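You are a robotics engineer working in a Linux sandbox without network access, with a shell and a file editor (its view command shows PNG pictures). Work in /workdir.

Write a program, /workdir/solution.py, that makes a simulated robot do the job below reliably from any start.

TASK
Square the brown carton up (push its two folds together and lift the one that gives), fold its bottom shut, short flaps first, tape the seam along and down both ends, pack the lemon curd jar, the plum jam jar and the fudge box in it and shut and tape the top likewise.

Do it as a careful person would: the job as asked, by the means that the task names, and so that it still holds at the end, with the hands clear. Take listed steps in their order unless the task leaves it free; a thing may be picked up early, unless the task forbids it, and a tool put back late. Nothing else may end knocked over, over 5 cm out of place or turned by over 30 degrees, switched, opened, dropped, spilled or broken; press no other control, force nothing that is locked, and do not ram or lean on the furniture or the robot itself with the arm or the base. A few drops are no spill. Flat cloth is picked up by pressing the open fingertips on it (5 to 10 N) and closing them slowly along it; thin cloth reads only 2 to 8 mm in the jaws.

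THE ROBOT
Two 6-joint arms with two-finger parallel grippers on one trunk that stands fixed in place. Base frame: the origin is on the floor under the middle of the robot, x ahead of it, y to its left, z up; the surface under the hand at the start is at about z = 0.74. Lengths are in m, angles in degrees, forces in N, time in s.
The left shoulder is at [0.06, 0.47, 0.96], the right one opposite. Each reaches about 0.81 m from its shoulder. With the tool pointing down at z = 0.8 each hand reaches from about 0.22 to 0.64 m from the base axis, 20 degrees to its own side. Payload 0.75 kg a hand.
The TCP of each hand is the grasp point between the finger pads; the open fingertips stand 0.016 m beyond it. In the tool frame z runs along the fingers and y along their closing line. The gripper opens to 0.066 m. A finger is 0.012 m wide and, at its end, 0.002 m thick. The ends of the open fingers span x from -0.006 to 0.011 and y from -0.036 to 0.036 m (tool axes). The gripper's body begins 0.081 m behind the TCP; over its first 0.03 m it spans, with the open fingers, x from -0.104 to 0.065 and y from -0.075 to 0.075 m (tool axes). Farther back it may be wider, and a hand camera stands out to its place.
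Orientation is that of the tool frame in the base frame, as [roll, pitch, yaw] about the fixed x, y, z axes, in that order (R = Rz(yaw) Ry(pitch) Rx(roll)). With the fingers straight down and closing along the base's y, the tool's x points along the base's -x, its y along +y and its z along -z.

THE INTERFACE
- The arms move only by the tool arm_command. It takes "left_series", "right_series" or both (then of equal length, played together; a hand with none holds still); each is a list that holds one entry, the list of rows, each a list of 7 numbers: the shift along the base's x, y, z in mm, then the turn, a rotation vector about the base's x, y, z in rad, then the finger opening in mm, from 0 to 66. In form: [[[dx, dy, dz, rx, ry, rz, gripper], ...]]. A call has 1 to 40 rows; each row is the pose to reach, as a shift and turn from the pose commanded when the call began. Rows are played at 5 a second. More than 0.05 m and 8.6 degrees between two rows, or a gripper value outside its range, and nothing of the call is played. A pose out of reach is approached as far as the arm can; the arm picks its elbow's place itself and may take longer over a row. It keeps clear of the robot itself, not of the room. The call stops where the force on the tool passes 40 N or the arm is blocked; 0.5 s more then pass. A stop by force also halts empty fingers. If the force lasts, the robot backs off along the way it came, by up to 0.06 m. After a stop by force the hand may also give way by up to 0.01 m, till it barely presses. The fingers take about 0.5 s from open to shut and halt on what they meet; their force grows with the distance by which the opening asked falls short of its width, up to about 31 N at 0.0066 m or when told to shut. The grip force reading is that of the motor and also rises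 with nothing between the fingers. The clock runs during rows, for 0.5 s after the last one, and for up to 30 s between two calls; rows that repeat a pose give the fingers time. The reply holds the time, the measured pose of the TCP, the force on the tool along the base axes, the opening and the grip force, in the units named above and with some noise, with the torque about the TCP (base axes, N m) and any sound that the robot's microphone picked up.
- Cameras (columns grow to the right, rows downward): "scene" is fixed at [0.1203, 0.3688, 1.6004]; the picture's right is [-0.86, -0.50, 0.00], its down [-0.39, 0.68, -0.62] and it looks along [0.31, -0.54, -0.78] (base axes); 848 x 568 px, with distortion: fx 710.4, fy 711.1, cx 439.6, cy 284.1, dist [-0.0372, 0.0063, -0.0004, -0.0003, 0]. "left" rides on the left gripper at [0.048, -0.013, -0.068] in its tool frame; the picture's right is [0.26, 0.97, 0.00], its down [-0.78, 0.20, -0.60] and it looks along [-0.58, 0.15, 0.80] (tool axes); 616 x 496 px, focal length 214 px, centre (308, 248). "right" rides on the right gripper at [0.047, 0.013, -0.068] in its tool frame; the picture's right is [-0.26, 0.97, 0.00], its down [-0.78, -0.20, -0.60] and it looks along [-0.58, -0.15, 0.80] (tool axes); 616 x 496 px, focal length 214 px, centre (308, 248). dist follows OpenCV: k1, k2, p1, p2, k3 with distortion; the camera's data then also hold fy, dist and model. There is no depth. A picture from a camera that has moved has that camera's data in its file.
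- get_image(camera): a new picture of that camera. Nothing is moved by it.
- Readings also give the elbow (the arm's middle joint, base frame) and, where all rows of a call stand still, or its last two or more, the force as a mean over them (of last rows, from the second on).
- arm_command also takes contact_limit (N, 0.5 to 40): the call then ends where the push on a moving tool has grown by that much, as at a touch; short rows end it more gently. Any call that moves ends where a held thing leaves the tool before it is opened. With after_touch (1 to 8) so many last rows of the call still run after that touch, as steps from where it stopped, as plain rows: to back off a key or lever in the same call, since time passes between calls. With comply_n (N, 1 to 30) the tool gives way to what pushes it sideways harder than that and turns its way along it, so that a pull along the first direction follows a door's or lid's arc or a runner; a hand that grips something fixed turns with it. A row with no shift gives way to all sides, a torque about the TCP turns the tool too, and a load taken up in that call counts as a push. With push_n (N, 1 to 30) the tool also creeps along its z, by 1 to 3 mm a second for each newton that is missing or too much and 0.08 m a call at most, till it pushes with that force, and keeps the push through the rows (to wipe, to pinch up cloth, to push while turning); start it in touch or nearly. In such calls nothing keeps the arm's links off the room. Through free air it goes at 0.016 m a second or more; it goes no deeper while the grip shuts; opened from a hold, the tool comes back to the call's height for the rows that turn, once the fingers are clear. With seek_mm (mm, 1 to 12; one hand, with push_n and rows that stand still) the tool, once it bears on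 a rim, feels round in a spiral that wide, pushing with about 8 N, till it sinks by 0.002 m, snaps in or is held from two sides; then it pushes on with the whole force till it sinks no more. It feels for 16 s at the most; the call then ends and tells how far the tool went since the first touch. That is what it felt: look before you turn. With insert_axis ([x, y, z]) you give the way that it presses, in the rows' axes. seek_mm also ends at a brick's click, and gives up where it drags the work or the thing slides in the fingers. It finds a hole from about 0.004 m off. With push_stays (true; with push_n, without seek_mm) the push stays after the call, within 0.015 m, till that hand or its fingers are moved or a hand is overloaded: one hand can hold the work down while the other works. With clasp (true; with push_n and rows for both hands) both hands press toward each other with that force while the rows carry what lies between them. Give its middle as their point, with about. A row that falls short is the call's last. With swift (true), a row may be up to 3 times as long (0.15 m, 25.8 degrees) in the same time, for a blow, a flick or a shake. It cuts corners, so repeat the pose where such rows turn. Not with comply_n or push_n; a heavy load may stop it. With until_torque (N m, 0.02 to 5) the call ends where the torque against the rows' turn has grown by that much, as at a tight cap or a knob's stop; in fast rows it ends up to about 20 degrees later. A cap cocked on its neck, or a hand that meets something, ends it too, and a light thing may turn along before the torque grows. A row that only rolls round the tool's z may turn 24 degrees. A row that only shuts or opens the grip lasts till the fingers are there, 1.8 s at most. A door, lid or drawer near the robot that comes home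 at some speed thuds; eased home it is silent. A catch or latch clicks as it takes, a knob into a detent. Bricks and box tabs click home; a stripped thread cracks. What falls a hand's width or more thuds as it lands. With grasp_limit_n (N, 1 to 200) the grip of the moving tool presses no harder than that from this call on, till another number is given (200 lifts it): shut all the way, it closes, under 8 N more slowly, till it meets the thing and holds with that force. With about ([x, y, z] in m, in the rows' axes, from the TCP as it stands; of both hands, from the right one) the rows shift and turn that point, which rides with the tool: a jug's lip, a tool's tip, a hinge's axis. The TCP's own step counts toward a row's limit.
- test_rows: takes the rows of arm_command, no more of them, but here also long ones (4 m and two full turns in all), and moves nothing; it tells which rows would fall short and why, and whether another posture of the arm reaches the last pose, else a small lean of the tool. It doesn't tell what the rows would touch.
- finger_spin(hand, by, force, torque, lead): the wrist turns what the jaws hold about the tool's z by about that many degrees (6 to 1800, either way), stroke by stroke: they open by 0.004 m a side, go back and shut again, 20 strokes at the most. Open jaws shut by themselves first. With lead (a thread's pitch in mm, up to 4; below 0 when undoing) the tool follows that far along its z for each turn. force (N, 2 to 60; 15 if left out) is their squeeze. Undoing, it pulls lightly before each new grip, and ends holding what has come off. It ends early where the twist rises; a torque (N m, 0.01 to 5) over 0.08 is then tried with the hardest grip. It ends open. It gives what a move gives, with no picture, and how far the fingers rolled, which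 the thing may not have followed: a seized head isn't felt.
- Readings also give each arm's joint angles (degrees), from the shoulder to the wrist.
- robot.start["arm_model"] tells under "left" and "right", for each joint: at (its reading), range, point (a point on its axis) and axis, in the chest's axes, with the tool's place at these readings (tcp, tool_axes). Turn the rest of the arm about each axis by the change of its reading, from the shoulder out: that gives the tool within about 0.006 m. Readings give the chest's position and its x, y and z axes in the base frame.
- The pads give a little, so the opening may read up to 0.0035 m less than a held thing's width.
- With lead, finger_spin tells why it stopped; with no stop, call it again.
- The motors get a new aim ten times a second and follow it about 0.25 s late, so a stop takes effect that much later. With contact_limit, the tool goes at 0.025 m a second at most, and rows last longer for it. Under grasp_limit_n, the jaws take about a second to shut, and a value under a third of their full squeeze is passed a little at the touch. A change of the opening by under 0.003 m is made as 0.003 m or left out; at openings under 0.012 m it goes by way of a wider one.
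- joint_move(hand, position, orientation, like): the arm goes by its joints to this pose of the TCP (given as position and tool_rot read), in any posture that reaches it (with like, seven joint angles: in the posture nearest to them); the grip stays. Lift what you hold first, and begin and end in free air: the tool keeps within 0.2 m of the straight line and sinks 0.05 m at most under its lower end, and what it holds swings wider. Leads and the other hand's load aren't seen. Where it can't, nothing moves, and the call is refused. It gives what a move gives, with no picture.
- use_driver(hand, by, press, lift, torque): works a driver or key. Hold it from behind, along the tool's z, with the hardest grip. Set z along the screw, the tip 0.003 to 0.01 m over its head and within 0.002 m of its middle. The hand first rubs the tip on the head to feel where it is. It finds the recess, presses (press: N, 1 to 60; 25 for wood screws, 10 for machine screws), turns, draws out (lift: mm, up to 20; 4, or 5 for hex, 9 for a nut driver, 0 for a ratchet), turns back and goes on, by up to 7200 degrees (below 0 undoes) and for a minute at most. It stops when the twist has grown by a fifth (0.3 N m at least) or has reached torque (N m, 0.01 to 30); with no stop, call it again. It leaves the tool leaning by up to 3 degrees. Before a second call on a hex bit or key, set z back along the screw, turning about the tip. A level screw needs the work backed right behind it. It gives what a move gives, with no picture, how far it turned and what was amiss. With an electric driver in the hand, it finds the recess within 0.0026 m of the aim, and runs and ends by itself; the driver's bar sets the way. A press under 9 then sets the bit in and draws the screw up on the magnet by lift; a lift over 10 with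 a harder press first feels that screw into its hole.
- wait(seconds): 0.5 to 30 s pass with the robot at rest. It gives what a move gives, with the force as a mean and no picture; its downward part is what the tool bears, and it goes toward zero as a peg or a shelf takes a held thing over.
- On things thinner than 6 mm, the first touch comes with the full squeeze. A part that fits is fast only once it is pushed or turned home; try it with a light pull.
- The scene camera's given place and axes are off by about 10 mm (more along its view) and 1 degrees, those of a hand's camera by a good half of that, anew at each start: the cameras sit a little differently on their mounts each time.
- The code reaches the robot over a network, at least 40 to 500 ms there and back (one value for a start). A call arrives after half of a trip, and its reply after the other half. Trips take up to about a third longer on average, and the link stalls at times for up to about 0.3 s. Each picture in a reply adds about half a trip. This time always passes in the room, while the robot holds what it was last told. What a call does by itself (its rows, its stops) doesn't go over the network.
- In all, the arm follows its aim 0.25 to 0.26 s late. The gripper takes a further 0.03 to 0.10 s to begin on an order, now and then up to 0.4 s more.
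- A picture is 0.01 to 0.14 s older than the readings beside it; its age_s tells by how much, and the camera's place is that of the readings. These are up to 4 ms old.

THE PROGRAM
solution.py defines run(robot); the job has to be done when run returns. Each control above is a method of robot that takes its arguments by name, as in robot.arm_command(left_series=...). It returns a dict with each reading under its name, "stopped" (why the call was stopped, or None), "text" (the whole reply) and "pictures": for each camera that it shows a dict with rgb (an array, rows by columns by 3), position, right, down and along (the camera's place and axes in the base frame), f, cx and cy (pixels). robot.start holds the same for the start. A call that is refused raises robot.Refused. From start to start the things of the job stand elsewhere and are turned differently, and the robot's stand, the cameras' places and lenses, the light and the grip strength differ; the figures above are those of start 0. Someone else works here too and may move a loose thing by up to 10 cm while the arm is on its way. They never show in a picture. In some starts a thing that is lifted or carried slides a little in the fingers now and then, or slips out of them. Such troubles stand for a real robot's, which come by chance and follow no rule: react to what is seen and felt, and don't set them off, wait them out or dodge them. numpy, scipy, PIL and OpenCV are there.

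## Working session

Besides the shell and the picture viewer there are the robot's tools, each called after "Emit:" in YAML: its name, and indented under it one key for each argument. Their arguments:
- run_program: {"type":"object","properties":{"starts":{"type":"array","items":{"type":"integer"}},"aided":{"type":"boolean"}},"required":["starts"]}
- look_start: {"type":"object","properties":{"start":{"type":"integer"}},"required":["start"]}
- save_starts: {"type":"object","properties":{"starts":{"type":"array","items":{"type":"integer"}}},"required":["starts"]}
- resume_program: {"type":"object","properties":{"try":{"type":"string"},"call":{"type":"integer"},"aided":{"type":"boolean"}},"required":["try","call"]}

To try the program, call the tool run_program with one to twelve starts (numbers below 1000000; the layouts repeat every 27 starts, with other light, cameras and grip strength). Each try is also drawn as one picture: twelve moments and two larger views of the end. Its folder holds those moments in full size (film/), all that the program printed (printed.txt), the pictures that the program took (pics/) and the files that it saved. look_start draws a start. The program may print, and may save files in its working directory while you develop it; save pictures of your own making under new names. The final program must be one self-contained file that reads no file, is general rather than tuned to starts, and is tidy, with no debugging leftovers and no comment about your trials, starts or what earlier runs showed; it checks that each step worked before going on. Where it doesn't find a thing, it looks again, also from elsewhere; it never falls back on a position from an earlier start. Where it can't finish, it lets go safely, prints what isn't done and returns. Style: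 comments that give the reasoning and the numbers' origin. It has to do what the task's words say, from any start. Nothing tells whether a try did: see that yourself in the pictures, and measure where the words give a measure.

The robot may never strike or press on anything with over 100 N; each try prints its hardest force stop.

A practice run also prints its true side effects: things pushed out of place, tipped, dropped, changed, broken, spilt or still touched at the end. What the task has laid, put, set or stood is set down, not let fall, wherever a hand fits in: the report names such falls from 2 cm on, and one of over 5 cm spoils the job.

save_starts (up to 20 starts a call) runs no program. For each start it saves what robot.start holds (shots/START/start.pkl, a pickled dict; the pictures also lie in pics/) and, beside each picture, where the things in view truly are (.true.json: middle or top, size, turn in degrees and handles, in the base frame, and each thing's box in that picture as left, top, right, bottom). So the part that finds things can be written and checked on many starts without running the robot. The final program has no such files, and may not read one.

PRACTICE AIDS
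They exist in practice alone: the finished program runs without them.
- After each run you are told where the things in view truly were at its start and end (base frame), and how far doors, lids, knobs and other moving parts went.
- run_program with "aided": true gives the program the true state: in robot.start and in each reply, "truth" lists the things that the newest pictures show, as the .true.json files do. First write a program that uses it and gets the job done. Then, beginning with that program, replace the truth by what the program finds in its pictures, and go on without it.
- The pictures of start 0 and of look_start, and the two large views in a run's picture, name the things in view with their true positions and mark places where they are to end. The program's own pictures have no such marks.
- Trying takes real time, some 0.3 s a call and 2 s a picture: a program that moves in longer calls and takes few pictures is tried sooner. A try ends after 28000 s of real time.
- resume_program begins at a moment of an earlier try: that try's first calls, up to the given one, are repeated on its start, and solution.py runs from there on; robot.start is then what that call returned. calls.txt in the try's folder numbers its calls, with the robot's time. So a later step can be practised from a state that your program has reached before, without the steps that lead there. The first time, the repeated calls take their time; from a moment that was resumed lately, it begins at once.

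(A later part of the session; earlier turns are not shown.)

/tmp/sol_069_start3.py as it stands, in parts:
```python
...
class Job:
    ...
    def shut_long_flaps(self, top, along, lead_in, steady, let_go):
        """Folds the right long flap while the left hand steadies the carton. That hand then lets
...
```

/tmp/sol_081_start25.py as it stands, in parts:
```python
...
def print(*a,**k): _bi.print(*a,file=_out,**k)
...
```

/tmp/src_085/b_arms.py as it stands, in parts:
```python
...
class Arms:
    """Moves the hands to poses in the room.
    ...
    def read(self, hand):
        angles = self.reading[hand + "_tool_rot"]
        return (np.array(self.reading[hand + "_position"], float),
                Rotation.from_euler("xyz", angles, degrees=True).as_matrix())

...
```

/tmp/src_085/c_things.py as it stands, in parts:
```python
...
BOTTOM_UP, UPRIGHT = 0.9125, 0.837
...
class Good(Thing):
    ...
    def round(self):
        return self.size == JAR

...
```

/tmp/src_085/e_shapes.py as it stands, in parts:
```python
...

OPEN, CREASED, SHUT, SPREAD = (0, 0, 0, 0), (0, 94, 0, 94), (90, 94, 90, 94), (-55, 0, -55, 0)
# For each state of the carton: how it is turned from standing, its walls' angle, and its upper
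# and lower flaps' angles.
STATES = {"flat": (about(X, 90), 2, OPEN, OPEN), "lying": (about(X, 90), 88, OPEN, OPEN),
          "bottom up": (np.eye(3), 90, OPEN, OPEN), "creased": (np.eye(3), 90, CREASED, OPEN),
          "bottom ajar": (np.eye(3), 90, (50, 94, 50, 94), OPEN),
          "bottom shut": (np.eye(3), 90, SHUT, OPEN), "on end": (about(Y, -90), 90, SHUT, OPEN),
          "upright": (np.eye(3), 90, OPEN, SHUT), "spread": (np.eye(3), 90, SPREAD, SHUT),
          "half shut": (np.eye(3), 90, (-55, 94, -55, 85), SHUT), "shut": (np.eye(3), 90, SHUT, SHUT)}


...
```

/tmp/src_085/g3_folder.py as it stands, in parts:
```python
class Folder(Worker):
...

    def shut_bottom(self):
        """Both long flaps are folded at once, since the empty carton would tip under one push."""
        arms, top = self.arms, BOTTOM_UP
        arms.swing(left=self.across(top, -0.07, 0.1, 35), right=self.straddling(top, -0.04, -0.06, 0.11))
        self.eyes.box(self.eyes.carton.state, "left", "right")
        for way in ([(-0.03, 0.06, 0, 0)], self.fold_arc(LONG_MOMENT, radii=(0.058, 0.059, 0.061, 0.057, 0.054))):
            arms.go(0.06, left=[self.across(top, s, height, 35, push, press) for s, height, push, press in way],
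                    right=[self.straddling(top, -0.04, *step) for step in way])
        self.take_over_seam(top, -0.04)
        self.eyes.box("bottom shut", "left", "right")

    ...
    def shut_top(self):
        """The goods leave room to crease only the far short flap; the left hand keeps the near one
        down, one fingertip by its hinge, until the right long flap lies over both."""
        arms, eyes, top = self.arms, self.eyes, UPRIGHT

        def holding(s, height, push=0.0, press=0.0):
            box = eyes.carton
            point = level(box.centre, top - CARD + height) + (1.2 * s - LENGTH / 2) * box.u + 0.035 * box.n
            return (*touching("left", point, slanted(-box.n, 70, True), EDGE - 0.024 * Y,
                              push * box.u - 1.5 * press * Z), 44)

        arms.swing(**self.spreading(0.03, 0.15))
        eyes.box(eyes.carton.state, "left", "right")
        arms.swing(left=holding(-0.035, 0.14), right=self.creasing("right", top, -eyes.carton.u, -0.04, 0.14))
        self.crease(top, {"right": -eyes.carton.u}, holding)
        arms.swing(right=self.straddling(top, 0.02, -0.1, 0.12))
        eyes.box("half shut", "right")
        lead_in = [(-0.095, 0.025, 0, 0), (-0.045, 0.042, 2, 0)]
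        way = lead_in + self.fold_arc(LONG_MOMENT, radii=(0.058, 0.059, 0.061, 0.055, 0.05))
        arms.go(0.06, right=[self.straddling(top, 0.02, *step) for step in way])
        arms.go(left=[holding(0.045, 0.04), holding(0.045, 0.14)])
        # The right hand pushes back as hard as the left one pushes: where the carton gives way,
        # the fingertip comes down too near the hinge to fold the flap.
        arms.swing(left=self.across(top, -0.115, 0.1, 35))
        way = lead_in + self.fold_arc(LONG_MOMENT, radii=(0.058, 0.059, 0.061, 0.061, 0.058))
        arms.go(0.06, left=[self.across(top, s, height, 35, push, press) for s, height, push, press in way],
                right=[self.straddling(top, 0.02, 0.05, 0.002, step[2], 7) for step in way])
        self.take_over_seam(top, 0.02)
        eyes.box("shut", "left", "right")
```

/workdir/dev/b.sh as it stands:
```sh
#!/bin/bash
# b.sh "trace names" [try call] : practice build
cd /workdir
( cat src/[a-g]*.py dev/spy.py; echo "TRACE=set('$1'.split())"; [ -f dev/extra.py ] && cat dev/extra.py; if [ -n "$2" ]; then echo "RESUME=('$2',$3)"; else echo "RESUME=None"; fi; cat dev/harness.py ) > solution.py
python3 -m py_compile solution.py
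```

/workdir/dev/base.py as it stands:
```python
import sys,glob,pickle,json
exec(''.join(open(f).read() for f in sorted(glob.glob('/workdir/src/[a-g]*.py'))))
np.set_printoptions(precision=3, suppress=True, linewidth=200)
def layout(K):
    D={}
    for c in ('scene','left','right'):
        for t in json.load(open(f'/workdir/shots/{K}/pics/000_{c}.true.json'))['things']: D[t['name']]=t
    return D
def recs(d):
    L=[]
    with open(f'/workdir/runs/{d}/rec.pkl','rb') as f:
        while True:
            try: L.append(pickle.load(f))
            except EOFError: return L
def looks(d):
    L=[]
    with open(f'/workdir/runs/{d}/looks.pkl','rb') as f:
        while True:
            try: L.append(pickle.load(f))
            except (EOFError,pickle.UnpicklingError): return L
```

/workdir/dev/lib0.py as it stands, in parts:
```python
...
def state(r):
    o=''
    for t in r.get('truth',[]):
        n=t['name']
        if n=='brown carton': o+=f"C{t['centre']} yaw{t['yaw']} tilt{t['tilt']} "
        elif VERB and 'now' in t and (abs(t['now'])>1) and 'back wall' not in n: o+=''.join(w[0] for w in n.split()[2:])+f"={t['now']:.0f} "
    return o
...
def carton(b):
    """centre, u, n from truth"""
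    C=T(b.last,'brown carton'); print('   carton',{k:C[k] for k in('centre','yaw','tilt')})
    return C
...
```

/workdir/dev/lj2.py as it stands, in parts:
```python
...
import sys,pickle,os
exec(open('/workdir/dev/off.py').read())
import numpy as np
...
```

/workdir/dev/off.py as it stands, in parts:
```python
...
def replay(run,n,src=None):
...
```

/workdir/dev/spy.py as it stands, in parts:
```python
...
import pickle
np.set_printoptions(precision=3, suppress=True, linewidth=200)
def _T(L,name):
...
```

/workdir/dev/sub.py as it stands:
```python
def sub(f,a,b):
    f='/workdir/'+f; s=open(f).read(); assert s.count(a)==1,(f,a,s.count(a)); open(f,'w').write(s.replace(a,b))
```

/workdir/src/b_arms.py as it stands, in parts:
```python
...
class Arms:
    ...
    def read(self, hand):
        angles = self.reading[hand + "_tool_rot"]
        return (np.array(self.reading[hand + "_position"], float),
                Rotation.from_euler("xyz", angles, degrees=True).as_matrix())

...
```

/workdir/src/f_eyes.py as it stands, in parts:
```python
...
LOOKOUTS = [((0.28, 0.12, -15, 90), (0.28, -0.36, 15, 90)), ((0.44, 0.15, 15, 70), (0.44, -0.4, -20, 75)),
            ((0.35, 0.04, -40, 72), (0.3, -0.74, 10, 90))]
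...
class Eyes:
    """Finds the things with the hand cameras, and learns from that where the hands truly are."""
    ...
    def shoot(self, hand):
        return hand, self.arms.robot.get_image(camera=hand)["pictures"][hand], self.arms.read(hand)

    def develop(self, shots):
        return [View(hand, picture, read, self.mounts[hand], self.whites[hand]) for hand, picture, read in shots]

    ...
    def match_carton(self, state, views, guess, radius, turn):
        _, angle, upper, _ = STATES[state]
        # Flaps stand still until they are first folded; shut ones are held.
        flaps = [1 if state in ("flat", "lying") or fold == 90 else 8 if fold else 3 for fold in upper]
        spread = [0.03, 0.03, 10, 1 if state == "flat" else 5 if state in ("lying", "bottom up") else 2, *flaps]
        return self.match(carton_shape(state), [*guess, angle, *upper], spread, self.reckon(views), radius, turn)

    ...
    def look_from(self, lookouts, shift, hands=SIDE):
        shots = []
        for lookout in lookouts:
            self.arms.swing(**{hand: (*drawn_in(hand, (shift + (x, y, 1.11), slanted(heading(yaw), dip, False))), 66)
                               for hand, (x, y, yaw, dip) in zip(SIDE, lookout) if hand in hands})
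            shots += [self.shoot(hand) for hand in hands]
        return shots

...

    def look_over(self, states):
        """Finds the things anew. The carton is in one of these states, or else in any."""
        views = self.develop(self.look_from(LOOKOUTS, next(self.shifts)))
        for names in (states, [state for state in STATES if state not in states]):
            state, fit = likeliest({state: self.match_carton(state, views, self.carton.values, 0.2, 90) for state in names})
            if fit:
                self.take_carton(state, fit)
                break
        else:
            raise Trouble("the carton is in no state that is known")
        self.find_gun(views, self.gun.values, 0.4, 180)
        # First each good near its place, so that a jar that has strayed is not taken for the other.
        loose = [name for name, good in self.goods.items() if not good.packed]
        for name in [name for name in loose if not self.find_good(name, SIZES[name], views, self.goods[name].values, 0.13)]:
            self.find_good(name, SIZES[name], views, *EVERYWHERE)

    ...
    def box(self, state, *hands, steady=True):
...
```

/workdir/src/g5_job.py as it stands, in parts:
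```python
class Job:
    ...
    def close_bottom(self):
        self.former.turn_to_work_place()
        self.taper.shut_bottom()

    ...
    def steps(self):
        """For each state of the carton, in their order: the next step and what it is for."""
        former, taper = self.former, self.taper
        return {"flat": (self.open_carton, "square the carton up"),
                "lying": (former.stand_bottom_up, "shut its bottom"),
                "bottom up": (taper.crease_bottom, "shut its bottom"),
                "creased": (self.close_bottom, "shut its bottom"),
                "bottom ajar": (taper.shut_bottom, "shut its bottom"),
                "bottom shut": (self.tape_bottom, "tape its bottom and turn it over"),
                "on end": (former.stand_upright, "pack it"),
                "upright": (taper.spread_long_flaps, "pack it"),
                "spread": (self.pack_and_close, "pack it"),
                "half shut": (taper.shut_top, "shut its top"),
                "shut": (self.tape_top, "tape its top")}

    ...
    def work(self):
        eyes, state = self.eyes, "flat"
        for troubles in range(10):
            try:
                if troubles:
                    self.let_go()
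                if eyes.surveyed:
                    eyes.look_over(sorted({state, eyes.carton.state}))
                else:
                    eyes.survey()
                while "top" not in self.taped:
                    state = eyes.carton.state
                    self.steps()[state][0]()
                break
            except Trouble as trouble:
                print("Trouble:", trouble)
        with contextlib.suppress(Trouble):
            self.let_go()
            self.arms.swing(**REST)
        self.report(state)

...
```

```bash
cd /workdir && cat src/d_fit.py; sed -n '60,400p' src/g1_goods.py
```

```text
# ---------------------------------------------------------------- fitting shapes to pictures

# How much a pixel looks like a thing, from 0 to 1, given r = log(red / green) and
# y = log(green / blue) less those of the table. The things' own (r, y) are noted beside them.
COLOURS = {
    "card": lambda r, y: np.where((r > 0.36) | (r < -0.1) | (y > 3 * np.abs(r) + 0.12) | (y < r - 0.15),
                                  np.nan, (r + y / 2 - 0.1) / 0.2),    # 0.19, 0.25; the rest may hide it
    "tape": lambda r, y: np.minimum((r + y / 4 - 0.28) / 0.22, y / 0.3),                    # 0.40, 0.85
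    "gun": lambda r, y: (r + y / 4 - 0.22) / 0.2,                                           # tape, or red
    "red": lambda r, y: (r - y / 2 - 0.25) / 0.3,                                           # 1.05, 0.10
    "gold": lambda r, y: np.minimum((y - 2.3 * np.abs(r)) / 0.3, (y - 0.15) / 0.4),         # 0.22, 0.90
    "jar": lambda r, y: np.maximum(COLOURS["gold"](r, y), (r - y - 0.04) / 0.15),           # gold, or 1.07, -0.67
    "teal": lambda r, y: (-r - 0.04) / 0.14,                                                # -0.23, 0.02
}
NEAR = 0.01    # shapes are cut off this far in front of the lens


class View:
    """A hand camera's picture, with the pose that the hand was read to have.

    `pose` is where the hand is reckoned to be. The columns of `joint_slack` are the likely ways,
    as shift and turn, in which the joints' offsets put it off that; `slack` is how far it may
    be off beyond those, in m and rad.
    """

    def __init__(self, hand, picture, read, mount, white):
        self.hand, self.read, self.mount = hand, read, mount
        self.pose, self.joint_slack, self.slack = read, 0, (0, 0)
        self.focal, self.middle = picture["f"], np.array([picture["cx"], picture["cy"]]) - 0.5
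        self.rgb = picture["rgb"].astype(np.float32)
        log = np.log(cv2.GaussianBlur(self.rgb, (0, 0), 0.8) + 4) - np.log(white + 4).astype(np.float32)
        self.r, self.y, self.light = log[..., 0] - log[..., 1], log[..., 1] - log[..., 2], np.exp(log[..., 0])
        self.fields = {}

    def field(self, colour):
        """How much each pixel has a colour. It is NaN on the dark grey robot, which may hide a
        thing, and wherever it is too dark to tell."""
        if colour == "light":
            return self.light
        if colour == "dark":
            return np.clip((0.62 - self.light) / 0.25, 0, 1)
        if colour not in self.fields:
            grey = np.hypot(self.r, self.y) < 0.25
            self.fields[colour] = np.where(self.light < np.where(grey, 0.36, 0.12), 0 if colour == "tape" else np.nan,
                                           np.clip(COLOURS[colour](self.r, self.y), 0, 1)).astype(np.float32)
        return self.fields[colour]

    def ignore(self, part):
        """Blanks out what a convex part, given in tool axes, hides."""
        pixels = self.pixels((part - self.mount[0]) @ self.mount[1])
        cv2.fillConvexPoly(self.light, cv2.convexHull(pixels.astype(np.int32)), 0)

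    def camera(self):
        p, R = self.pose
        return p + R @ self.mount[0], R @ self.mount[1]

    def local(self, points):
        eye, axes = self.camera()
        return (points - eye) @ axes

    def pixels(self, local):
        return self.middle + self.focal * local[:, :2] / np.maximum(local[:, 2:], NEAR)

    def shows(self, colour, points):
        """How much each point has a colour in the picture; NaN where that cannot be seen."""
        local = self.local(points)
        return np.where(local[:, 2] > NEAR, self.sample(self.field(colour), self.pixels(local)[None])[0], np.nan)

    def ribs(self, jar, end):
        """How much one end of a lying jar looks like its lid, which is golden and, unlike lemon
        curd, uneven in brightness round its side."""
        arc = np.array([cosd(angle) * Z + sind(angle) * jar.n for angle in range(-40, 41, 2)]) * JAR[0] / 2
        points = jar.centre + end * 0.027 * jar.u + arc
        return np.nansum(self.shows("gold", points[1:]) * np.abs(np.diff(np.log(self.shows("light", points) + 0.1))))

    @staticmethod
    def sample(image, pixels):
        return cv2.remap(image, pixels.astype(np.float32), None, cv2.INTER_LINEAR, borderValue=(np.nan,) * 3)

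    def outline(self, parts, shown):
        """Points on the outline of convex parts, where it belongs to the first `shown` of them:
        each as a mix of all their corners, and with its outward direction in the picture."""
        corners = self.local(np.vstack(parts))
        every, covered = np.eye(len(corners)), np.zeros(self.rgb.shape[:2], np.float32)
        mixes, normals, first = [every[:0]], [np.zeros((0, 2))], 0
        for number, part in enumerate(parts):
            mix, first = every[first:first + len(part)], first + len(part)
            depth = mix @ corners[:, 2]
            i, j = np.nonzero((depth > NEAR)[:, None] & (depth <= NEAR))
            cut = ((depth[i] - NEAR) / (depth[i] - depth[j]))[:, None]
            mix = np.vstack([mix[depth > NEAR], (1 - cut) * mix[i] + cut * mix[j]])
            if len(mix) < 3:
                continue
            pixels = self.pixels(mix @ corners)
            hull = cv2.convexHull(pixels.astype(np.float32), returnPoints=False)[:, 0]
            cv2.fillConvexPoly(covered, np.round(16 * pixels[hull]).astype(np.int32), 1, shift=4)
            for a, b in zip(hull, np.roll(hull, -1)) if number < shown else ():
                # A point every 3 mm or so, and closer on what is right before the lens.
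                step = np.clip(0.04 * (mix[[a, b]] @ corners[:, 2]).max(), 0.001, 0.003)
                count = int(np.linalg.norm((mix[b] - mix[a]) @ corners) / step) + 1
                mixes.append(mix[a] + ((np.arange(count) + 0.5) / count)[:, None] * (mix[b] - mix[a]))
                normals.append(np.tile(unit((pixels[b] - pixels[a])[::-1] * (1, -1)), (count, 1)))
        mixes, normals = np.vstack(mixes), np.vstack(normals)
        if not len(mixes):
            return mixes, normals
        pixels = self.pixels(mixes @ corners)
        outer = (self.sample(covered, pixels[:, None] + np.array([[2.0], [4.0]]) * normals[:, None]) < 0.5).all(axis=1)
        return mixes[outer], normals[outer]

    def edges(self, colour, pixels, normals, reach):
        """How far along its normal from each pixel the colour ends, if within reach; else NaN.
        Also tells where both sides of the pixel can be seen at all."""
        window = int(np.clip(reach / 4, 2, 6))
        steps = np.arange(-reach - window - 1, reach + window + 2)
        line = pixels[:, None] + steps[:, None] * normals[:, None]
        runs = sliding_window_view(self.sample(self.field(colour), line), window, axis=1).mean(axis=2)
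        drop = runs[:, :2 * reach + 1] - runs[:, -2 * reach - 1:]
        offsets = np.arange(-reach, reach + 1)
        best = (np.nan_to_num(drop) - 0.3 * np.abs(offsets) / reach).argmax(axis=1)
        rows = np.arange(len(best))
        # The colour scales are not linear, so the exact place is where the raw picture is steepest.
        steep = np.nan_to_num(np.diff(self.sample(self.rgb, line), axis=1) ** 2).sum(axis=2) + 1
        around = np.arange(-2, 2)
        weight = steep[rows[:, None], (best + window + 1)[:, None] + around]
        place = offsets[best] + weight @ (around + 0.5) / weight.sum(axis=1)
        return np.where(np.nan_to_num(drop[rows, best]) > 0.35, place, np.nan), np.isfinite(drop[:, reach])


class Fit:
    """A shape fitted to its outline in some views, together with the hands' errors.

    `shape(values)` gives layers, each as a colour, convex parts of that colour, and parts that
    may hide them. `spread` says how far each value may be from its guess. The outline is first
    sought within `reach` pixels.
    """

    def __init__(self, shape, guess, spread, views, reach):
        self.views = views = [copy.copy(view) for view in views]
        guess, spread, starts = np.array(guess, float), np.array(spread, float), [view.pose for view in views]
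        # The unknowns, in units of their spreads: the values, both arms' joint offsets, and
        # what is left of each view's error.
        count, size = len(guess), len(guess) + 12 + 6 * len(views)
        slacks = np.zeros((len(views), 6, size))
        for i, view in enumerate(views):
            slacks[i, :, count:count + 12] = view.joint_slack
            slacks[i, :, count + 12 + 6 * i:count + 18 + 6 * i] = np.diag(np.repeat(view.slack, 3))
        state = np.zeros(size)
        for reach in [max(3, int(reach * 0.7 ** max(0, i - 1))) for i in range(4 + int(2 * np.log(reach)))]:
            layers = shape(guess + spread * state[:count])
            changed = [shape(guess + spread * state[:count] + 0.01 * change) for change in np.diag(spread)]
            found, self.tally = [np.zeros((0, size + 2))], np.zeros((len(views), 2), int)
            for k, (colour, parts, hiding) in enumerate(layers):
                corners = np.vstack(parts + hiding)
                moves = np.array([np.vstack(other[k][1] + other[k][2]) - corners for other in changed]) / 0.01
                for view, slack, tally in zip(views, slacks, self.tally):
                    found.append(self.compare(view, slack, tally, colour, parts, hiding, moves, reach))
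            found = np.vstack(found)
            rows, misses, noises, step = found[:, :-2], found[:, -2], found[:, -1], np.zeros(size)
            for share in (2, 1, 0.5, 0.3, 0.2):    # points that do not follow the others lose their say
                weight = 1 / (noises ** 2 + reach ** 2 / 10) / (1 + ((misses - rows @ step) / (1 + share * reach)) ** 2) ** 2
                covariance = np.linalg.inv(rows.T * weight @ rows + np.eye(size))
                step = covariance @ (rows.T * weight @ misses - state)
            state += step
            for view, (p, R), off in zip(views, starts, slacks @ state):
                view.pose = p + off[:3], from_vector(off[3:]) @ R
        self.values, self.doubt = guess + spread * state[:count], spread * np.sqrt(np.diag(covariance)[:count])
        self.joints = state[count:count + 12], covariance[count:count + 12, count:count + 12]
        self.confirmed, plain = self.tally.sum(axis=0)
        # The score is the share of the outline that was confirmed, less something for how far the
        # unknowns had to go: each view accounts for about 4 of that surprise. The 10 keeps a few
        # chance points from making a match.
        self.surprise = state @ state
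        self.score = self.confirmed / (plain + 10) - (self.surprise / (20 + 25 * len(views))) ** 2

    @staticmethod
    def compare(view, slack, tally, colour, parts, hiding, moves, reach):
        """For each point of the outline that has an edge near it: how the unknowns move it along
        its normal, how far off the edge is, and the noise of that, all in pixels. Adds to the
        tally how many points were confirmed, and how many were in plain sight."""
        mixes, normals = view.outline(parts + hiding, len(parts))
        if not len(mixes):
            return np.zeros((0, slack.shape[1] + 2))
        points = mixes @ np.vstack(parts + hiding)
        local = view.local(points)
        miss, plain = view.edges(colour, view.pixels(local), normals, reach)
        found, scale = np.isfinite(miss), view.focal / local[:, 2]
        close = np.nan_to_num(np.abs(miss), nan=99) < 2 + 0.001 * scale
        tally += close.sum(), (close | plain).sum()
        slope = np.c_[normals, -(normals * local[:, :2]).sum(axis=1) / local[:, 2]] * scale[:, None] @ view.camera()[1].T
        rows = -np.c_[slope, np.cross(points - view.pose[0], slope)] @ slack
        rows[:, :len(moves)] = ((mixes @ moves) * slope).sum(axis=2).T
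        # Half a pixel and half a millimetre, but as if an outline held only 20 such findings,
        # since neighbouring points share their faults.
        noise = (0.5 + 0.0005 * scale) * np.sqrt(max(1, found.sum() / 20))
        return np.c_[rows, miss, noise][found]


def search(shape, guess, views, radius, turn):
    """Rough places for a shape whose first values are x, y and yaw, within a radius and a turn
    of the guess: those where the most of it falls on its colours. Yields the best first."""
    layers, middle = shape(guess), level(guess)
    step = max(0.008, np.ptp(np.vstack(layers[0][1]), axis=0).max() / 20)
    xy = np.mgrid[-radius:radius:step, -radius:radius:step, 0:1].reshape(3, -1).T
    yaws = np.arange(-(turn // 10), turn // 10 + 1) * 10
    scores = np.zeros((len(yaws), len(xy)))
    for colour, parts, _ in layers:
        inner = np.vstack([part.mean(axis=0) + f * (part[::len(part) // 8] - part.mean(axis=0))[:8]
                           for part in parts for f in (0.5, 0.9)])
        for view in views:
            for score, yaw in zip(scores, yaws):
                points = middle + xy[:, None] + (inner - middle) @ about(Z, yaw).T
                pixels = view.pixels(view.local(points.reshape(-1, 3))).reshape(len(xy), -1, 2)
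                score += np.nan_to_num(view.sample(view.field(colour), pixels)).mean(axis=1)
    while scores.max() > 0.1:
        k, i = np.unravel_index(scores.argmax(), scores.shape)
        yield np.r_[guess[:2] + xy[i, :2], guess[2] + yaws[k], guess[3:]]
        scores[np.ix_(np.abs(yaws - yaws[k]) < 25, np.linalg.norm(xy - xy[i], axis=1) < 0.04)] = 0

        The fingers close level, across the fudge box or the jar. Tilting about the closing line
        adds reach, and so does an offset from the fudge box's middle; for that last resort less
        margin will do.
        """
        best = None
        for yaw, side, tilt in itertools.product(good.closing_yaws(), (1, -1), tilts):
            R = about(heading(yaw), tilt) @ frame(-Z, side * heading(yaw))
            point = good.centre - offset * (good.size == FUDGE) * unit(level(R[:, 2]) + 1e-6)
            pose = level(point, good.grip_height(tilt)), R
            margin = self.arms.comfort(hand, pose, raised(pose, 0.05), raised(pose, 0.1))
            if margin < 6 - 150 * offset:
                continue
            room = clearance(pose, others)
            score = (2000 * min(room, 0.025) + 4 * min(margin, 12) - abs(tilt)
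                     - abs(inverse(hand, *pose)[6]) / 20)
            if room > 0.004 and (best is None or score > best[0]):
                best = score, pose

    def best_put(self, hand, good, pose, place, size, others):
        """How a good that is held by this grip had best stand at a place, with this size along
        its axes; or None. It is turned as suits this arm and the right one, if that takes it next."""
        choices = []
        for yaw in range(0, 360, 15):
            there = Good(level(place, TABLE + size[2] / 2), yaw, size)
            goal = there.carry(good, pose)
            margin = self.arms.comfort(hand, goal, raised(goal, 0.05), raised(goal, 0.1))
            if margin >= 8 and clearance(goal, others) > 0.004:
                wrist = np.abs(inverse(hand, *goal) - inverse(hand, *pose))[4:].sum()
                choices.append((wrist / 30 - min(margin, 15), yaw, there))
        for _, _, there in sorted(choices):
            if there.lying and hand == "right":
                # With its lid toward the shoulder, the jar is easiest to stand up.
                if there.u @ unit(level(shoulder(hand) - place)) > 0.85:
                    return there
            elif hand == "right" or self.best_grip("right", there, others, range(-40, 41, 10)):
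                return there
            elif there.round:
                break
        return None

    def pick(self, hand, name, pose):
        """Takes a good and lifts it over the others. Returns the pose that the hand took it in."""
        arms, good = self.arms, self.eyes.goods[name]

        def look():
            seen = good if good.lying else self.eyes.good(name, hand)
            return seen.centre + pose[0] - good.centre, about(Z, seen.turn_from(good)) @ pose[1]
        self.make_way(hand)
        arms.swing(**{hand: (*raised(pose, 0.1), 66)})
        grip = look()
        arms.go(0.1, **{hand: raised(grip, 0.04)})
        # Seen from less than 0.05 m above, a lid mirrors the room and loses its colour.
        if arms.point(hand, self.eyes.mounts[hand][0])[2] > good.top + 0.05:
            grip = look()
        arms.settle(**{hand: raised(grip, 0.035)})
        arms.shift(0.08, **{hand: -0.035 * Z})
        # Friction alone leaves the hand up to 0.008 m short.
        if arms.pose(hand)[0][2] > grip[0][2] + 0.012:
            raise Trouble(f"the hand does not come down to the {name}")
        arms.settle(1, **{hand: grip})
        arms.grip(hand, 200 if good.round else FUDGE_GRIP)
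        self.taken = hand, name, arms.pose(hand)
        self.check_held(hand, name)
        arms.go(0.1, **{hand: raised(grip, 0.11)})
        self.check_held(hand, name)
        return self.taken[2]

    def holds(self, hand, name):
        return abs(self.arms.width(hand) - 1000 * self.eyes.goods[name].width) < 7

    def check_held(self, hand, name):
        if not self.holds(hand, name):
            raise Trouble(f"the fingers do not hold the {name}")

    def put(self, hand, pose):
        """Sets down what the hand holds in this pose, and lifts the hand clear."""
        arms = self.arms
        arms.swing(**{hand: raised(pose, 0.11)})
        arms.go(0.12, **{hand: raised(pose, 0.02)})
        arms.settle(1, **{hand: raised(pose, 0.02)})
        self.taken = None
        arms.set_down(hand, 0.02)
        arms.release(hand)
        arms.shift(0.12, **{hand: 0.1 * Z})

    def put_back(self):
        """After a trouble: a good that is still held goes back to where it was taken from."""
        if not self.taken:
            return
        arms, (hand, name, pose) = self.arms, self.taken
        arms.grip(hand, arms.holding[hand])    # fingers that have just lost it are still closing
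        if self.holds(hand, name):
            if np.linalg.norm(level(arms.pose(hand)[0] - pose[0])) > 0.02:
                arms.rise(CLEAR, [hand])
                arms.swing(**{hand: (level(pose[0], CLEAR), pose[1])})
                self.put(hand, pose)
            else:
                arms.go(0.06, **{hand: pose})
        self.taken = None

    def move_good(self, hand, name, pose, there):
        """Carries a good to a free place on the table."""
        planned = self.eyes.goods[name]
        if planned.lying:
            # From the grip the camera would look along the jar, so it is seen from above first.
            above = planned.centre + 0.12 * Z, slanted(unit(level(planned.centre - shoulder(hand))), 90, False)
            self.make_way(hand)
            self.arms.swing(**{hand: (*drawn_in(hand, above), 66)})
            seen = self.eyes.good(name, hand)
            if seen.u @ planned.u < 0:    # its lid is at the other end, which calls for another plan
                return
            pose = seen.carry(planned, pose)
        pose = self.pick(hand, name, pose)
        pose, self.eyes.goods[name] = there.carry(self.eyes.goods[name], pose), there
        self.put(hand, pose)
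        self.eyes.good(name, hand)

    def handover_places(self, name):
        """Free places beside the carton, the nearest to the right arm first. The table reaches
        0.04 m past x = 0.33 and y = 0.085, and as far left as any good has stood."""
        places = [np.array([x, y, 0]) for x in np.arange(0.33, 0.5, 0.02)
                  for y in np.arange(max(0.085, self.leftmost - 0.01), -0.08, -0.02)]
        free = [place for place in places if self.eyes.carton.distance(place) > 0.055
                and all(np.linalg.norm(level(other.centre) - place) > 0.1 for other in self.others(name))]
        return sorted(free, key=lambda place: np.linalg.norm(place - shoulder("right")))

    def plan_move(self, name, stores, offset):
        """The hand, the grip and the place for a good's next move toward the store; or None.

        A jar that has fallen over is stood up by a grip that leans over its lid by about half of
        the quarter turn. Where no arm can take it so, it is first moved as it lies.
        """
        good, others = self.eyes.goods[name], self.others(name)
        stores = [store for store in stores if all(np.linalg.norm(level(other.centre) - store) > 0.08 for other in others)]
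        ways = [([tilt], JAR) for tilt in (35, 45, 55) if good.lying] + [(range(-70, 71, 5), good.size)]
        for (tilts, size), hand in itertools.product(ways, ("right", "left")):
            pose = self.best_grip(hand, good, others, tilts, offset)
            for place in () if not pose else stores if hand == "right" else self.handover_places(name):
                there = self.best_put(hand, good, pose, place, size, others)
                if there:
                    return hand, name, pose, there
        return None

    def clear_goods(self):
        """Stands the goods beyond the gun, where the right hand can take them from above."""
        goods = self.eyes.goods
        self.leftmost = max(self.leftmost, *(good.centre[1] for good in goods.values()))
        beyond = self.eyes.gun.centre[1] - 0.2
        stores = [np.array([x, beyond - y, 0]) for x, y in ((0.36, 0.11), (0.47, 0), (0.36, 0))]

        def stored(good):
            return good.packed or good.centre[1] < beyond + 0.1 and not good.lying and self.best_grip("right", good, [], [0])
        for _ in range(10):
            waiting = sorted((name for name, good in goods.items() if not stored(good)),
                             key=lambda name: np.linalg.norm(goods[name].centre - shoulder("right")))
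            if not waiting:
                return
            plans = (self.plan_move(name, stores, offset) for offset in (0, 0.015, 0.03) for name in waiting)
            plan = next(filter(None, plans), None)
            if not plan:
                break
            self.move_good(*plan)
        raise Trouble("no hand can take the " + " or the ".join(waiting))

    def pack(self, name):
        """Puts a good in its place in the carton, with the fingers closing along its length.

        The fudge box goes across the near end, tipped so that the gripper's rail stays inside
        the flaps. The jars come down well clear of it, and are then slid up to it, out of the
        far flap's sweep.
        """
        arms, eyes = self.arms, self.eyes
        good = eyes.goods[name]
        pose = self.best_grip("right", good, self.others(name), [0])
        if not pose:
            raise Trouble(f"the right hand cannot take the {name} from above")
        depth = self.pick("right", name, pose)[0][2] - TABLE
        along, aside, tip, slide = PACKING[name]

        def goal():
            box = eyes.carton
            R = about(box.n, tip) @ frame(-Z, -box.u)
            height = depth * cosd(tip) + good.width / 2 * sind(tip)
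            return level(box.centre, TABLE + 2 * CARD + height) + along * box.u + aside * box.n, R

        def lookout():
            return level(eyes.carton.centre, CLEAR + 0.02), frame(-Z, -eyes.carton.u)
        arms.swing(right=swung("right", lookout(), -10))
        arms.swing(right=lookout())
        eyes.box("spread", "right")
        arms.go(0.12, right=[raised(goal(), 0.17), raised(goal(), 0.11)])
        arms.settle(right=raised(goal(), 0.11))
        self.check_held("right", name)
        arms.shift(0.08, right=-0.07 * Z)
        arms.set_down("right", 0.04)
        if arms.pose("right")[0][2] > goal()[0][2] + 0.015:
            raise Trouble(f"the {name} does not come down to the carton's floor")
        if slide:
            arms.shift(0.05, right=0.008 * Z - slide * eyes.carton.u)
            arms.set_down("right", 0.006)
        self.taken, there = None, arms.pose("right")
        eyes.goods[name] = Good(level(there[0], good.centre[2] + 2 * CARD), eyes.carton.yaw + 90, good.size)
        arms.release("right", 1000 * good.width + 8)
        arms.go(0.1, right=[raised(there, 0.1), raised(there, 0.17), (*lookout(), 66)])
        eyes.good(name, "right", TABLE + 2 * CARD)
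```

```bash
cd /workdir && cat > /tmp/q.py <<'E'
exec(open('/workdir/dev/base.py').read())
for run,k in (('073_start0',16),('082_start29',320),('082_start30',290),('082_start36',51),('084_start9',82)):
    R=recs(run); print(run)
    h='right' if 'right_series' in R[k][1] else 'left'
    for i in range(k-2,k+2):
        n,kw,r=R[i]
        if n!='arm_command': continue
        g=min((t for t in r.get('truth',[]) if 'jar' in t['name'] or 'fudge' in t['name']),key=lambda t:np.linalg.norm(np.array(t['centre'])-r[h+'_position']),default=None)
        print(' ',i,r['time'],len(kw.get(h+'_series',[[]])[0]),np.round(r[h+'_position'],3),r[h+'_gripper_width'],r[h+'_finger_force'],g and (g['name'],g['centre'],g['tilt']),(r['stopped'] or '')[:20])
E
python3 /tmp/q.py; grep -a "gun_in_hand" runs/08[2-6]*/out.txt | awk '{ $1=""; print }' | sed 's/.*u[0-9]* //' | tr -d '[]' | awk '{ if (($5>-80 && ($5>25||$5<-25)) || $5<-160 || ($5>-80 && ($1>3||$1<-3||$3>3||$3<-3))) print }' | head; grep -a "gun_in_hand" runs/08[2-6]*/out.txt | wc -l
```

```text
073_start0
  14 20.4 3 [0.319 0.044 0.785] 0.0661 0.0 ('lemon curd jar', [0.314, 0.042, 0.772], 0) 
  15 21.8 3 [0.319 0.044 0.784] 0.0514 31.6 ('lemon curd jar', [0.315, 0.041, 0.772], 0) 
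  16 24.2 6 [0.319 0.043 0.861] 0.0 21.5 ('lemon curd jar', [0.312, 0.033, 0.772], 0) stopped in row 6 (ri
  17 25.8 3 [0.319 0.042 0.86 ] 0.0661 0.1 ('lemon curd jar', [0.312, 0.033, 0.772], 0) 
082_start29
  318 515.5 1 [ 0.356 -0.902  0.782] 0.0657 0.0 ('lemon curd jar', [0.353, -0.902, 0.772], 0) 
  319 516.9 3 [ 0.356 -0.902  0.781] 0.0513 33.3 ('lemon curd jar', [0.353, -0.902, 0.772], 0) 
  320 519.3 6 [ 0.355 -0.901  0.88 ] 0.0 25.8 ('lemon curd jar', [0.35, -0.897, 0.772], 0) stopped in row 6 (ri
  321 521.0 3 [ 0.355 -0.9    0.88 ] 0.0659 0.0 ('lemon curd jar', [0.35, -0.897, 0.772], 0) 
082_start30
  288 477.6 1 [ 0.349 -0.885  0.791] 0.0656 0.0 ('lemon curd jar', [0.347, -0.891, 0.772], 0) 
  289 479.5 3 [ 0.349 -0.884  0.79 ] 0.0512 33.1 ('lemon curd jar', [0.346, -0.891, 0.772], 0) 
  290 481.8 6 [ 0.344 -0.883  0.873] 0.0 25.4 ('lemon curd jar', [0.342, -0.886, 0.772], 0) stopped in row 6 (ri
  291 483.4 3 [ 0.344 -0.882  0.873] 0.066 0.0 ('lemon curd jar', [0.342, -0.886, 0.772], 0) 
082_start36
  49 83.8 3 [0.372 0.137 0.79 ] 0.0512 26.9 ('lemon curd jar', [0.358, 0.14, 0.772], 0) 
  50 85.8 6 [0.364 0.129 0.863] 0.0512 26.6 ('lemon curd jar', [0.353, 0.131, 0.845], 3) 
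  51 87.7 24 [0.476 0.036 0.874] 0.0 14.1 ('lemon curd jar', [0.442, 0.128, 0.766], 90) stopped in row 4 (ri
  52 89.4 3 [0.478 0.036 0.875] 0.0659 0.1 ('lemon curd jar', [0.442, 0.128, 0.766], 90) 
084_start9
  80 150.2 1 [0.348 0.06  0.766] 0.0658 0.1 ('lemon curd jar', [0.349, 0.057, 0.766], 90) 
  81 152.8 3 [0.348 0.06  0.766] 0.0512 9.4 ('lemon curd jar', [0.347, 0.058, 0.766], 90) 
  82 155.3 6 [0.348 0.063 0.856] 0.0289 0.0 ('lemon curd jar', [0.35, 0.067, 0.772], 180) stopped in row 6 (le
  83 157.8 8 [0.359 0.036 0.82 ] 0.0 17.8 ('lemon curd jar', [0.351, 0.062, 0.777], 167) 
 -4 0 -2 -14 -58 0
 -3 0 4 2 -67 2
 -4 0 -3 -9 -74 -1
 -4 0 -3 -8 -70 -1
 -4 0 -3 -9 -76 -11
 -7 0 -2 9 -75 -5
 0 0 -1 -6 -35 1
 -3 0 1 -5 -73 0
 -4 -1 -1 -13 -75 0
 0 -1 0 -14 -49 -3
52
```

```bash
cd /workdir && cat dev/off.py | head -40; cat dev/mont.py; python3 - <<'E'
exec(open('/workdir/dev/base.py').read())
R=recs('088_start13')
ims=[]
for i in range(404,447):
    n,kw,r=R[i]
    if n=='get_image' and kw['camera']=='right':
        im=cv2.imdecode(r['pictures']['right']['rgb'],1)[:,:,::-1].copy(); cv2.putText(im,str(i),(5,25),0,0.8,(0,255,0),2); ims.append(im); print(i,[t for t in r['truth'] if 'gun' in t['name']] if i in(406,) else '')
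ims=ims[:3]+ims[-3:]
cv2.imwrite('v/a.png',np.vstack([np.hstack(ims[:3]),np.hstack(ims[3:])]))
E
```

```text
"""replay(run, n): runs that try's own solution.py on its recording up to call n; returns its globals"""
import os,re
def replay(run,n,src=None):
    s=open(src or f'/workdir/runs/{run}/solution.py').read(); s=re.sub(r'^RESUME=.*$',f"RESUME=('{run}',{n})",s,flags=re.M)
    g={}; os.makedirs('/tmp/mock',exist_ok=True); os.chdir('/tmp/mock')
    exec(compile(s,'solution.py','exec'),g)
    class Stub:
        start=None
        class Refused(Exception): pass
        def __getattr__(s,k):
            def f(**kw): raise SystemExit
            return f
    g['run'](Stub()); return g
import sys,cv2,numpy as np
def mont(files,out,cols=3,scale=1.0,crop=None,labels=None):
    ims=[]
    for i,f in enumerate(files):
        im=cv2.imread(f) if isinstance(f,str) else f
        if crop: im=im[crop[1]:crop[3],crop[0]:crop[2]]
        im=cv2.resize(im,None,fx=scale,fy=scale,interpolation=cv2.INTER_AREA if scale<1 else cv2.INTER_CUBIC)
        t=labels[i] if labels else (f[-24:] if isinstance(f,str) else str(i))
        cv2.putText(im,t,(4,16),0,0.5,(0,255,255),1)
        ims.append(im)
    h=max(i.shape[0] for i in ims);w=max(i.shape[1] for i in ims)
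    rows=(len(ims)+cols-1)//cols
    o=np.zeros((rows*h,cols*w,3),np.uint8)
    for i,im in enumerate(ims):
        o[i//cols*h:i//cols*h+im.shape[0],i%cols*w:i%cols*w+im.shape[1]]=im
    cv2.imwrite(out,o)
if __name__=='__main__':
    out=sys.argv[1];cols=int(sys.argv[2]);sc=float(sys.argv[3])
    mont(sys.argv[4:],out,cols,sc)
406 [{'name': 'red tape gun', 'centre': [0.602, -0.238, 0.792], 'size': [0.307, 0.125, 0.058], 'yaw': -174.0, 'tilt': 90, 'foot_top_z': [0.685, 0.899], 'handles': [[0.696, -0.227, 0.779]]}]
408 
411 
414 
416 
419 
422 
424 
427 
430 
432 
435 
440 
443 
446 
```

View /workdir/v/a.png

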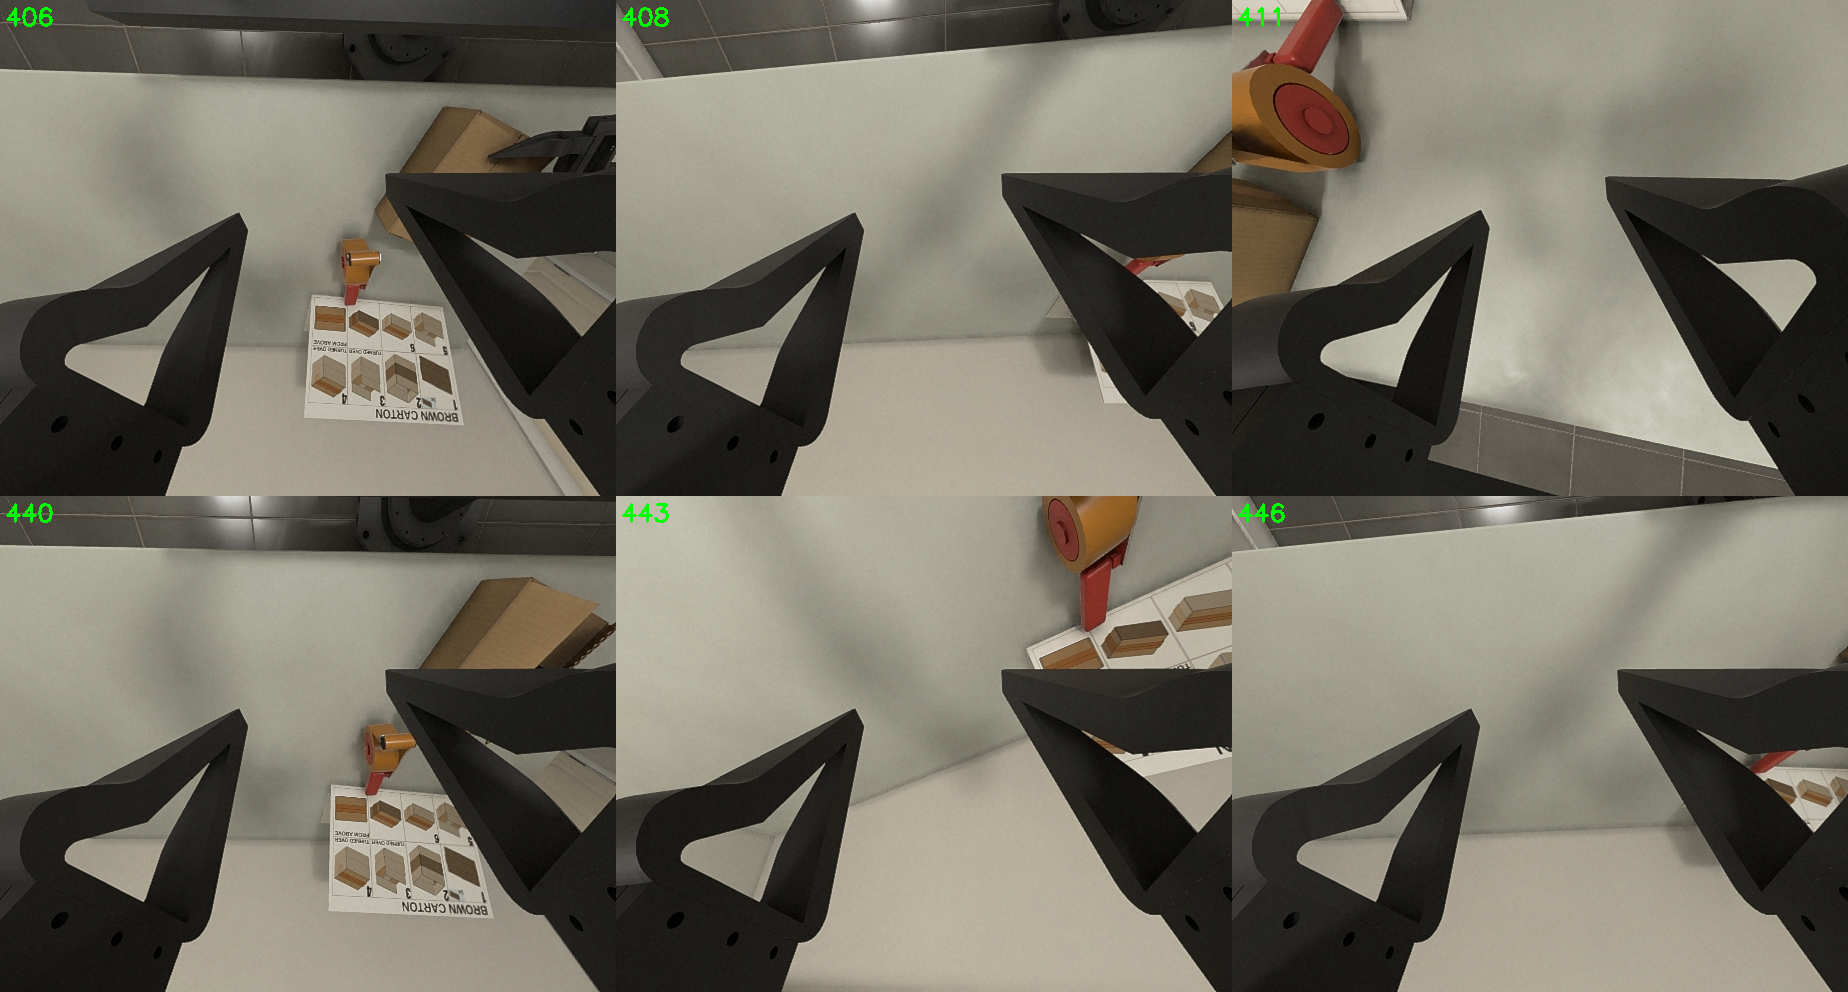

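```bash
cd /workdir && cat > /tmp/e.py <<'E'
exec(open('dev/sub.py').read())
sub('src/e_shapes.py','''          "half shut": (np.eye(3), 90, (-55, 94, -55, 85), SHUT), "shut": (np.eye(3), 90, SHUT, SHUT)}''',
'''          "half shut": (np.eye(3), 90, (-55, 94, -55, 85), SHUT),
          "top ajar": (np.eye(3), 90, AJAR, SHUT), "top shut": (np.eye(3), 90, SHUT, SHUT)}''')
sub('src/e_shapes.py','(np.eye(3), 90, (50, 94, 50, 94), OPEN)','(np.eye(3), 90, AJAR, OPEN)')
sub('src/e_shapes.py','''(90, 94, 90, 94), (-55, 0, -55, 0)
''','''(90, 94, 90, 94), (-55, 0, -55, 0)
AJAR = 50, 94, 50, 94    # where long flaps that are let go spring back to
''')
sub('src/g3_folder.py','''    def shut_bottom(self):
        """Both long flaps are folded at once, since the empty carton would tip under one push."""
        arms, top = self.arms, BOTTOM_UP
''','''    def shut_long_flaps(self):
        """Both long flaps are folded at once, since the empty carton would tip under one push."""
        arms = self.arms
        top, shut = (UPRIGHT, "top shut") if self.eyes.carton.state == "top ajar" else (BOTTOM_UP, "bottom shut")
''')
sub('src/g3_folder.py','self.eyes.box("bottom shut", "left", "right")','self.eyes.box(shut, "left", "right")')
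sub('src/g3_folder.py','eyes.box("shut", "left", "right")','eyes.box("top shut", "left", "right")')
sub('src/g5_job.py','        self.taper.shut_bottom()','        self.taper.shut_long_flaps()')
sub('src/g5_job.py','(taper.shut_bottom, ','(taper.shut_long_flaps, ')
sub('src/g5_job.py','''                "shut": (self.tape_top''','''                "top ajar": (taper.shut_long_flaps, "shut its top"),
                "top shut": (self.tape_top''')
sub('src/g5_job.py','eyes.look_over(sorted({state, eyes.carton.state}))','eyes.look_over(state, eyes.carton.state)')
sub('src/f_eyes.py','''    def look_over(self, states):
        """Finds the things anew. The carton is in one of these states, or else in any."""
        views = self.develop(self.look_from(LOOKOUTS, next(self.shifts)))
''','''    def look_over(self, *expected):
        """Finds the things anew. The carton is in an expected state, with shut flaps perhaps sprung
        ajar; or else in any."""
        views = self.develop(self.look_from(LOOKOUTS, next(self.shifts)))
        states = [state for state in STATES if state in expected or state.replace("ajar", "shut") in expected]
''')
E
python3 /tmp/e.py; grep -n '"shut"' src/*.py dev/spy.py dev/dry*.py
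cat > /tmp/q.py <<'E'
exec(open('/workdir/dev/off.py').read())
import pickle
g=replay('088_start13',446)
J=g['JOB']; E=J.eyes; np=g['np']
exec(open('/workdir/dev/base.py').read().split('np.set_print')[1].split('\n',1)[1])
R=recs('088_start13'); shots=[]; last=None
from scipy.spatial.transform import Rotation
for i in range(403,447):
    n,kw,r=R[i]
    if n=='arm_command': last=r
    elif n=='get_image':
        h=kw['camera']; shots.append((i,(h,g['_unpack'](r)['pictures'][h],(np.array(last[h+'_position']),Rotation.from_euler('xyz',last[h+'_tool_rot'],degrees=True).as_matrix()))))
pickle.dump(dict(shots=shots,mounts=E.mounts,whites=E.whites,offsets=J.arms.offsets,doubt=E.joint_doubt,carton=E.carton.values,start=J.arms.robot.start),open('/tmp/st88.pkl','wb'))
print([(i,s[0]) for i,s in shots])
E
time python3 /tmp/q.py
```

```text
src/f_eyes.py:169:        states = [state for state in STATES if state in expected or state.replace("ajar", "shut") in expected]
[(406, 'right'), (408, 'right'), (411, 'right'), (414, 'right'), (416, 'right'), (419, 'right'), (422, 'right'), (424, 'right'), (427, 'right'), (430, 'right'), (432, 'right'), (435, 'right'), (439, 'left'), (440, 'right'), (442, 'left'), (443, 'right'), (445, 'left'), (446, 'right')]
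real	1m3.177s
user	1m22.652s
sys	0m1.416s
```

```bash
cd /workdir && cat > dev/st88.py <<'E'
exec(open('/workdir/dev/base.py').read())
S=pickle.load(open('/tmp/st88.pkl','rb'))
class Rb: start=S['start']
A=Arms(Rb); E=Eyes(A); E.mounts,E.whites,A.offsets,E.joint_doubt=S['mounts'],S['whites'],S['offsets'],S['doubt']
SH=dict(S['shots'])
def V(*k): return E.develop([SH[i] for i in k])
E
cat > /tmp/q.py <<'E'
exec(open('/workdir/dev/st88.py').read())
import time
for st in ('top shut','top ajar','half shut','spread','upright','bottom shut'):
    t=time.time(); f=E.match_carton(st,V(439,440,442,443,445,446),S['carton'],0.2,90); print(st,f and (round(f.score,2),f.values),round(time.time()-t,1))
E
python3 /tmp/q.py
```

```text
top shut (np.float64(0.89), array([  0.38 ,  -0.104, -22.963,  92.493,  90.123,  93.517,  89.93 ,  93.334])) 0.4
top ajar (np.float64(0.97), array([  0.383,  -0.099, -22.73 ,  92.719,  54.142,  93.745,  47.187,  93.288])) 0.4
half shut None 7.1
spread None 7.0
upright (np.float64(0.63), array([  0.382,  -0.1  , -22.843,  92.755,   0.066,   0.487,   0.178,   0.248])) 1.1
bottom shut None 7.9
```

```bash
cd /workdir && grep -a "TROUBLE\|^Trouble\|^Not\|END" runs/088_start13/out.txt | tail -8 | cut -c1-200; python3 - <<'E'
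exec(open('/workdir/dev/base.py').read())
R=recs('088_start13')
for i in range(len(R)-8,len(R)):
    n,kw,r=R[i]
    if n=='arm_command': print(i,list(kw),np.round(r['left_position'],3),np.round(r['left_joint angles']),np.round(r['left_wrist_force']),(r['stopped'] or '')[:50],[l for l in r['text'].splitlines() if 'reach' in l])
E
```

```text
[671] TROUBLE in ['hold_seam', 'lay_strip', 'tape'] 1791 a pose was out of reach
[679] TROUBLE in ['hold_seam', 'lay_strip', 'tape'] 1791 a pose was out of reach
[687] TROUBLE in ['hold_seam', 'lay_strip', 'tape'] 1791 a pose was out of reach
[695] TROUBLE in ['hold_seam', 'lay_strip', 'tape'] 1791 a pose was out of reach
[703] TROUBLE in ['hold_seam', 'lay_strip', 'tape'] 1791 a pose was out of reach
Trouble: a pose was out of reach
Not done: tape its top
END {'bottom': True} 1476.6 {'left': array([ 1.442,  0.837,  0.   , -0.702, -1.81 , -1.542, -0.634]), 'right': array([-0.909,  0.116,  0.   , -0.009,  0.498,  2.857,  0.166])}
699 ['right_series'] [ 0.28  -0.03   0.885] [ 85.  43.   0.  77. -65.  72. -65.] [-2.  5. 12.]  []
701 ['left_series'] [ 0.279 -0.028  0.886] [ 85.  43.   0.  77. -64.  73. -67.] [ 1. -8. -2.]  []
702 ['left_series'] [ 0.28  -0.028  0.887] [ 85.  43.   0.  77. -64.  73. -66.] [-1. -7. -2.]  []
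703 ['left_series'] [ 0.282 -0.031  0.885] [ 84.  43.   0.  77. -65.  72. -65.] [-3.  7. 12.]  ["left hand out of reach, approached as far as the arm can: row 2 (row 2: the arm would meet the robot's body; short by 0.004 m and 0.0 degrees)"]
704 ['left_series'] [ 0.269 -0.021  0.886] [ 86.  43.   0.  78. -64.  75. -65.] [ 6. -9.  1.]  []
705 ['left_series'] [ 0.246 -0.028  0.999] [ 88.  34.   0.  70. -59.  84. -81.] [ 1. -0. -4.]  []
706 ['left_series', 'right_series'] [0.292 0.424 1.03 ] [  9. -22.   0. 118.   2.  85.  12.] [ 4. -2.  1.]  []
```

```bash
cd /workdir && python3 dev/dry.py all | grep -v "is taped" | cut -c1-300 | tail -12; bash dev/b.sh none
```

```text
7 705; <8 right fudge box off 0.030 tilt 45 to [ 0.36 -0.8 ]>
25 666; <26 left fudge box off 0.015 tilt 40 to [0.33  0.108]>
26 745; 
r pick:1154<move_good:1211 q2 [(8, 4)]
r pick:1159<move_good:1211 q2 [(8, 4)]
l pick:1154<move_good:1211 q2 [(26, 5)]
l pick:1159<move_good:1211 q2 [(26, 5)]
```

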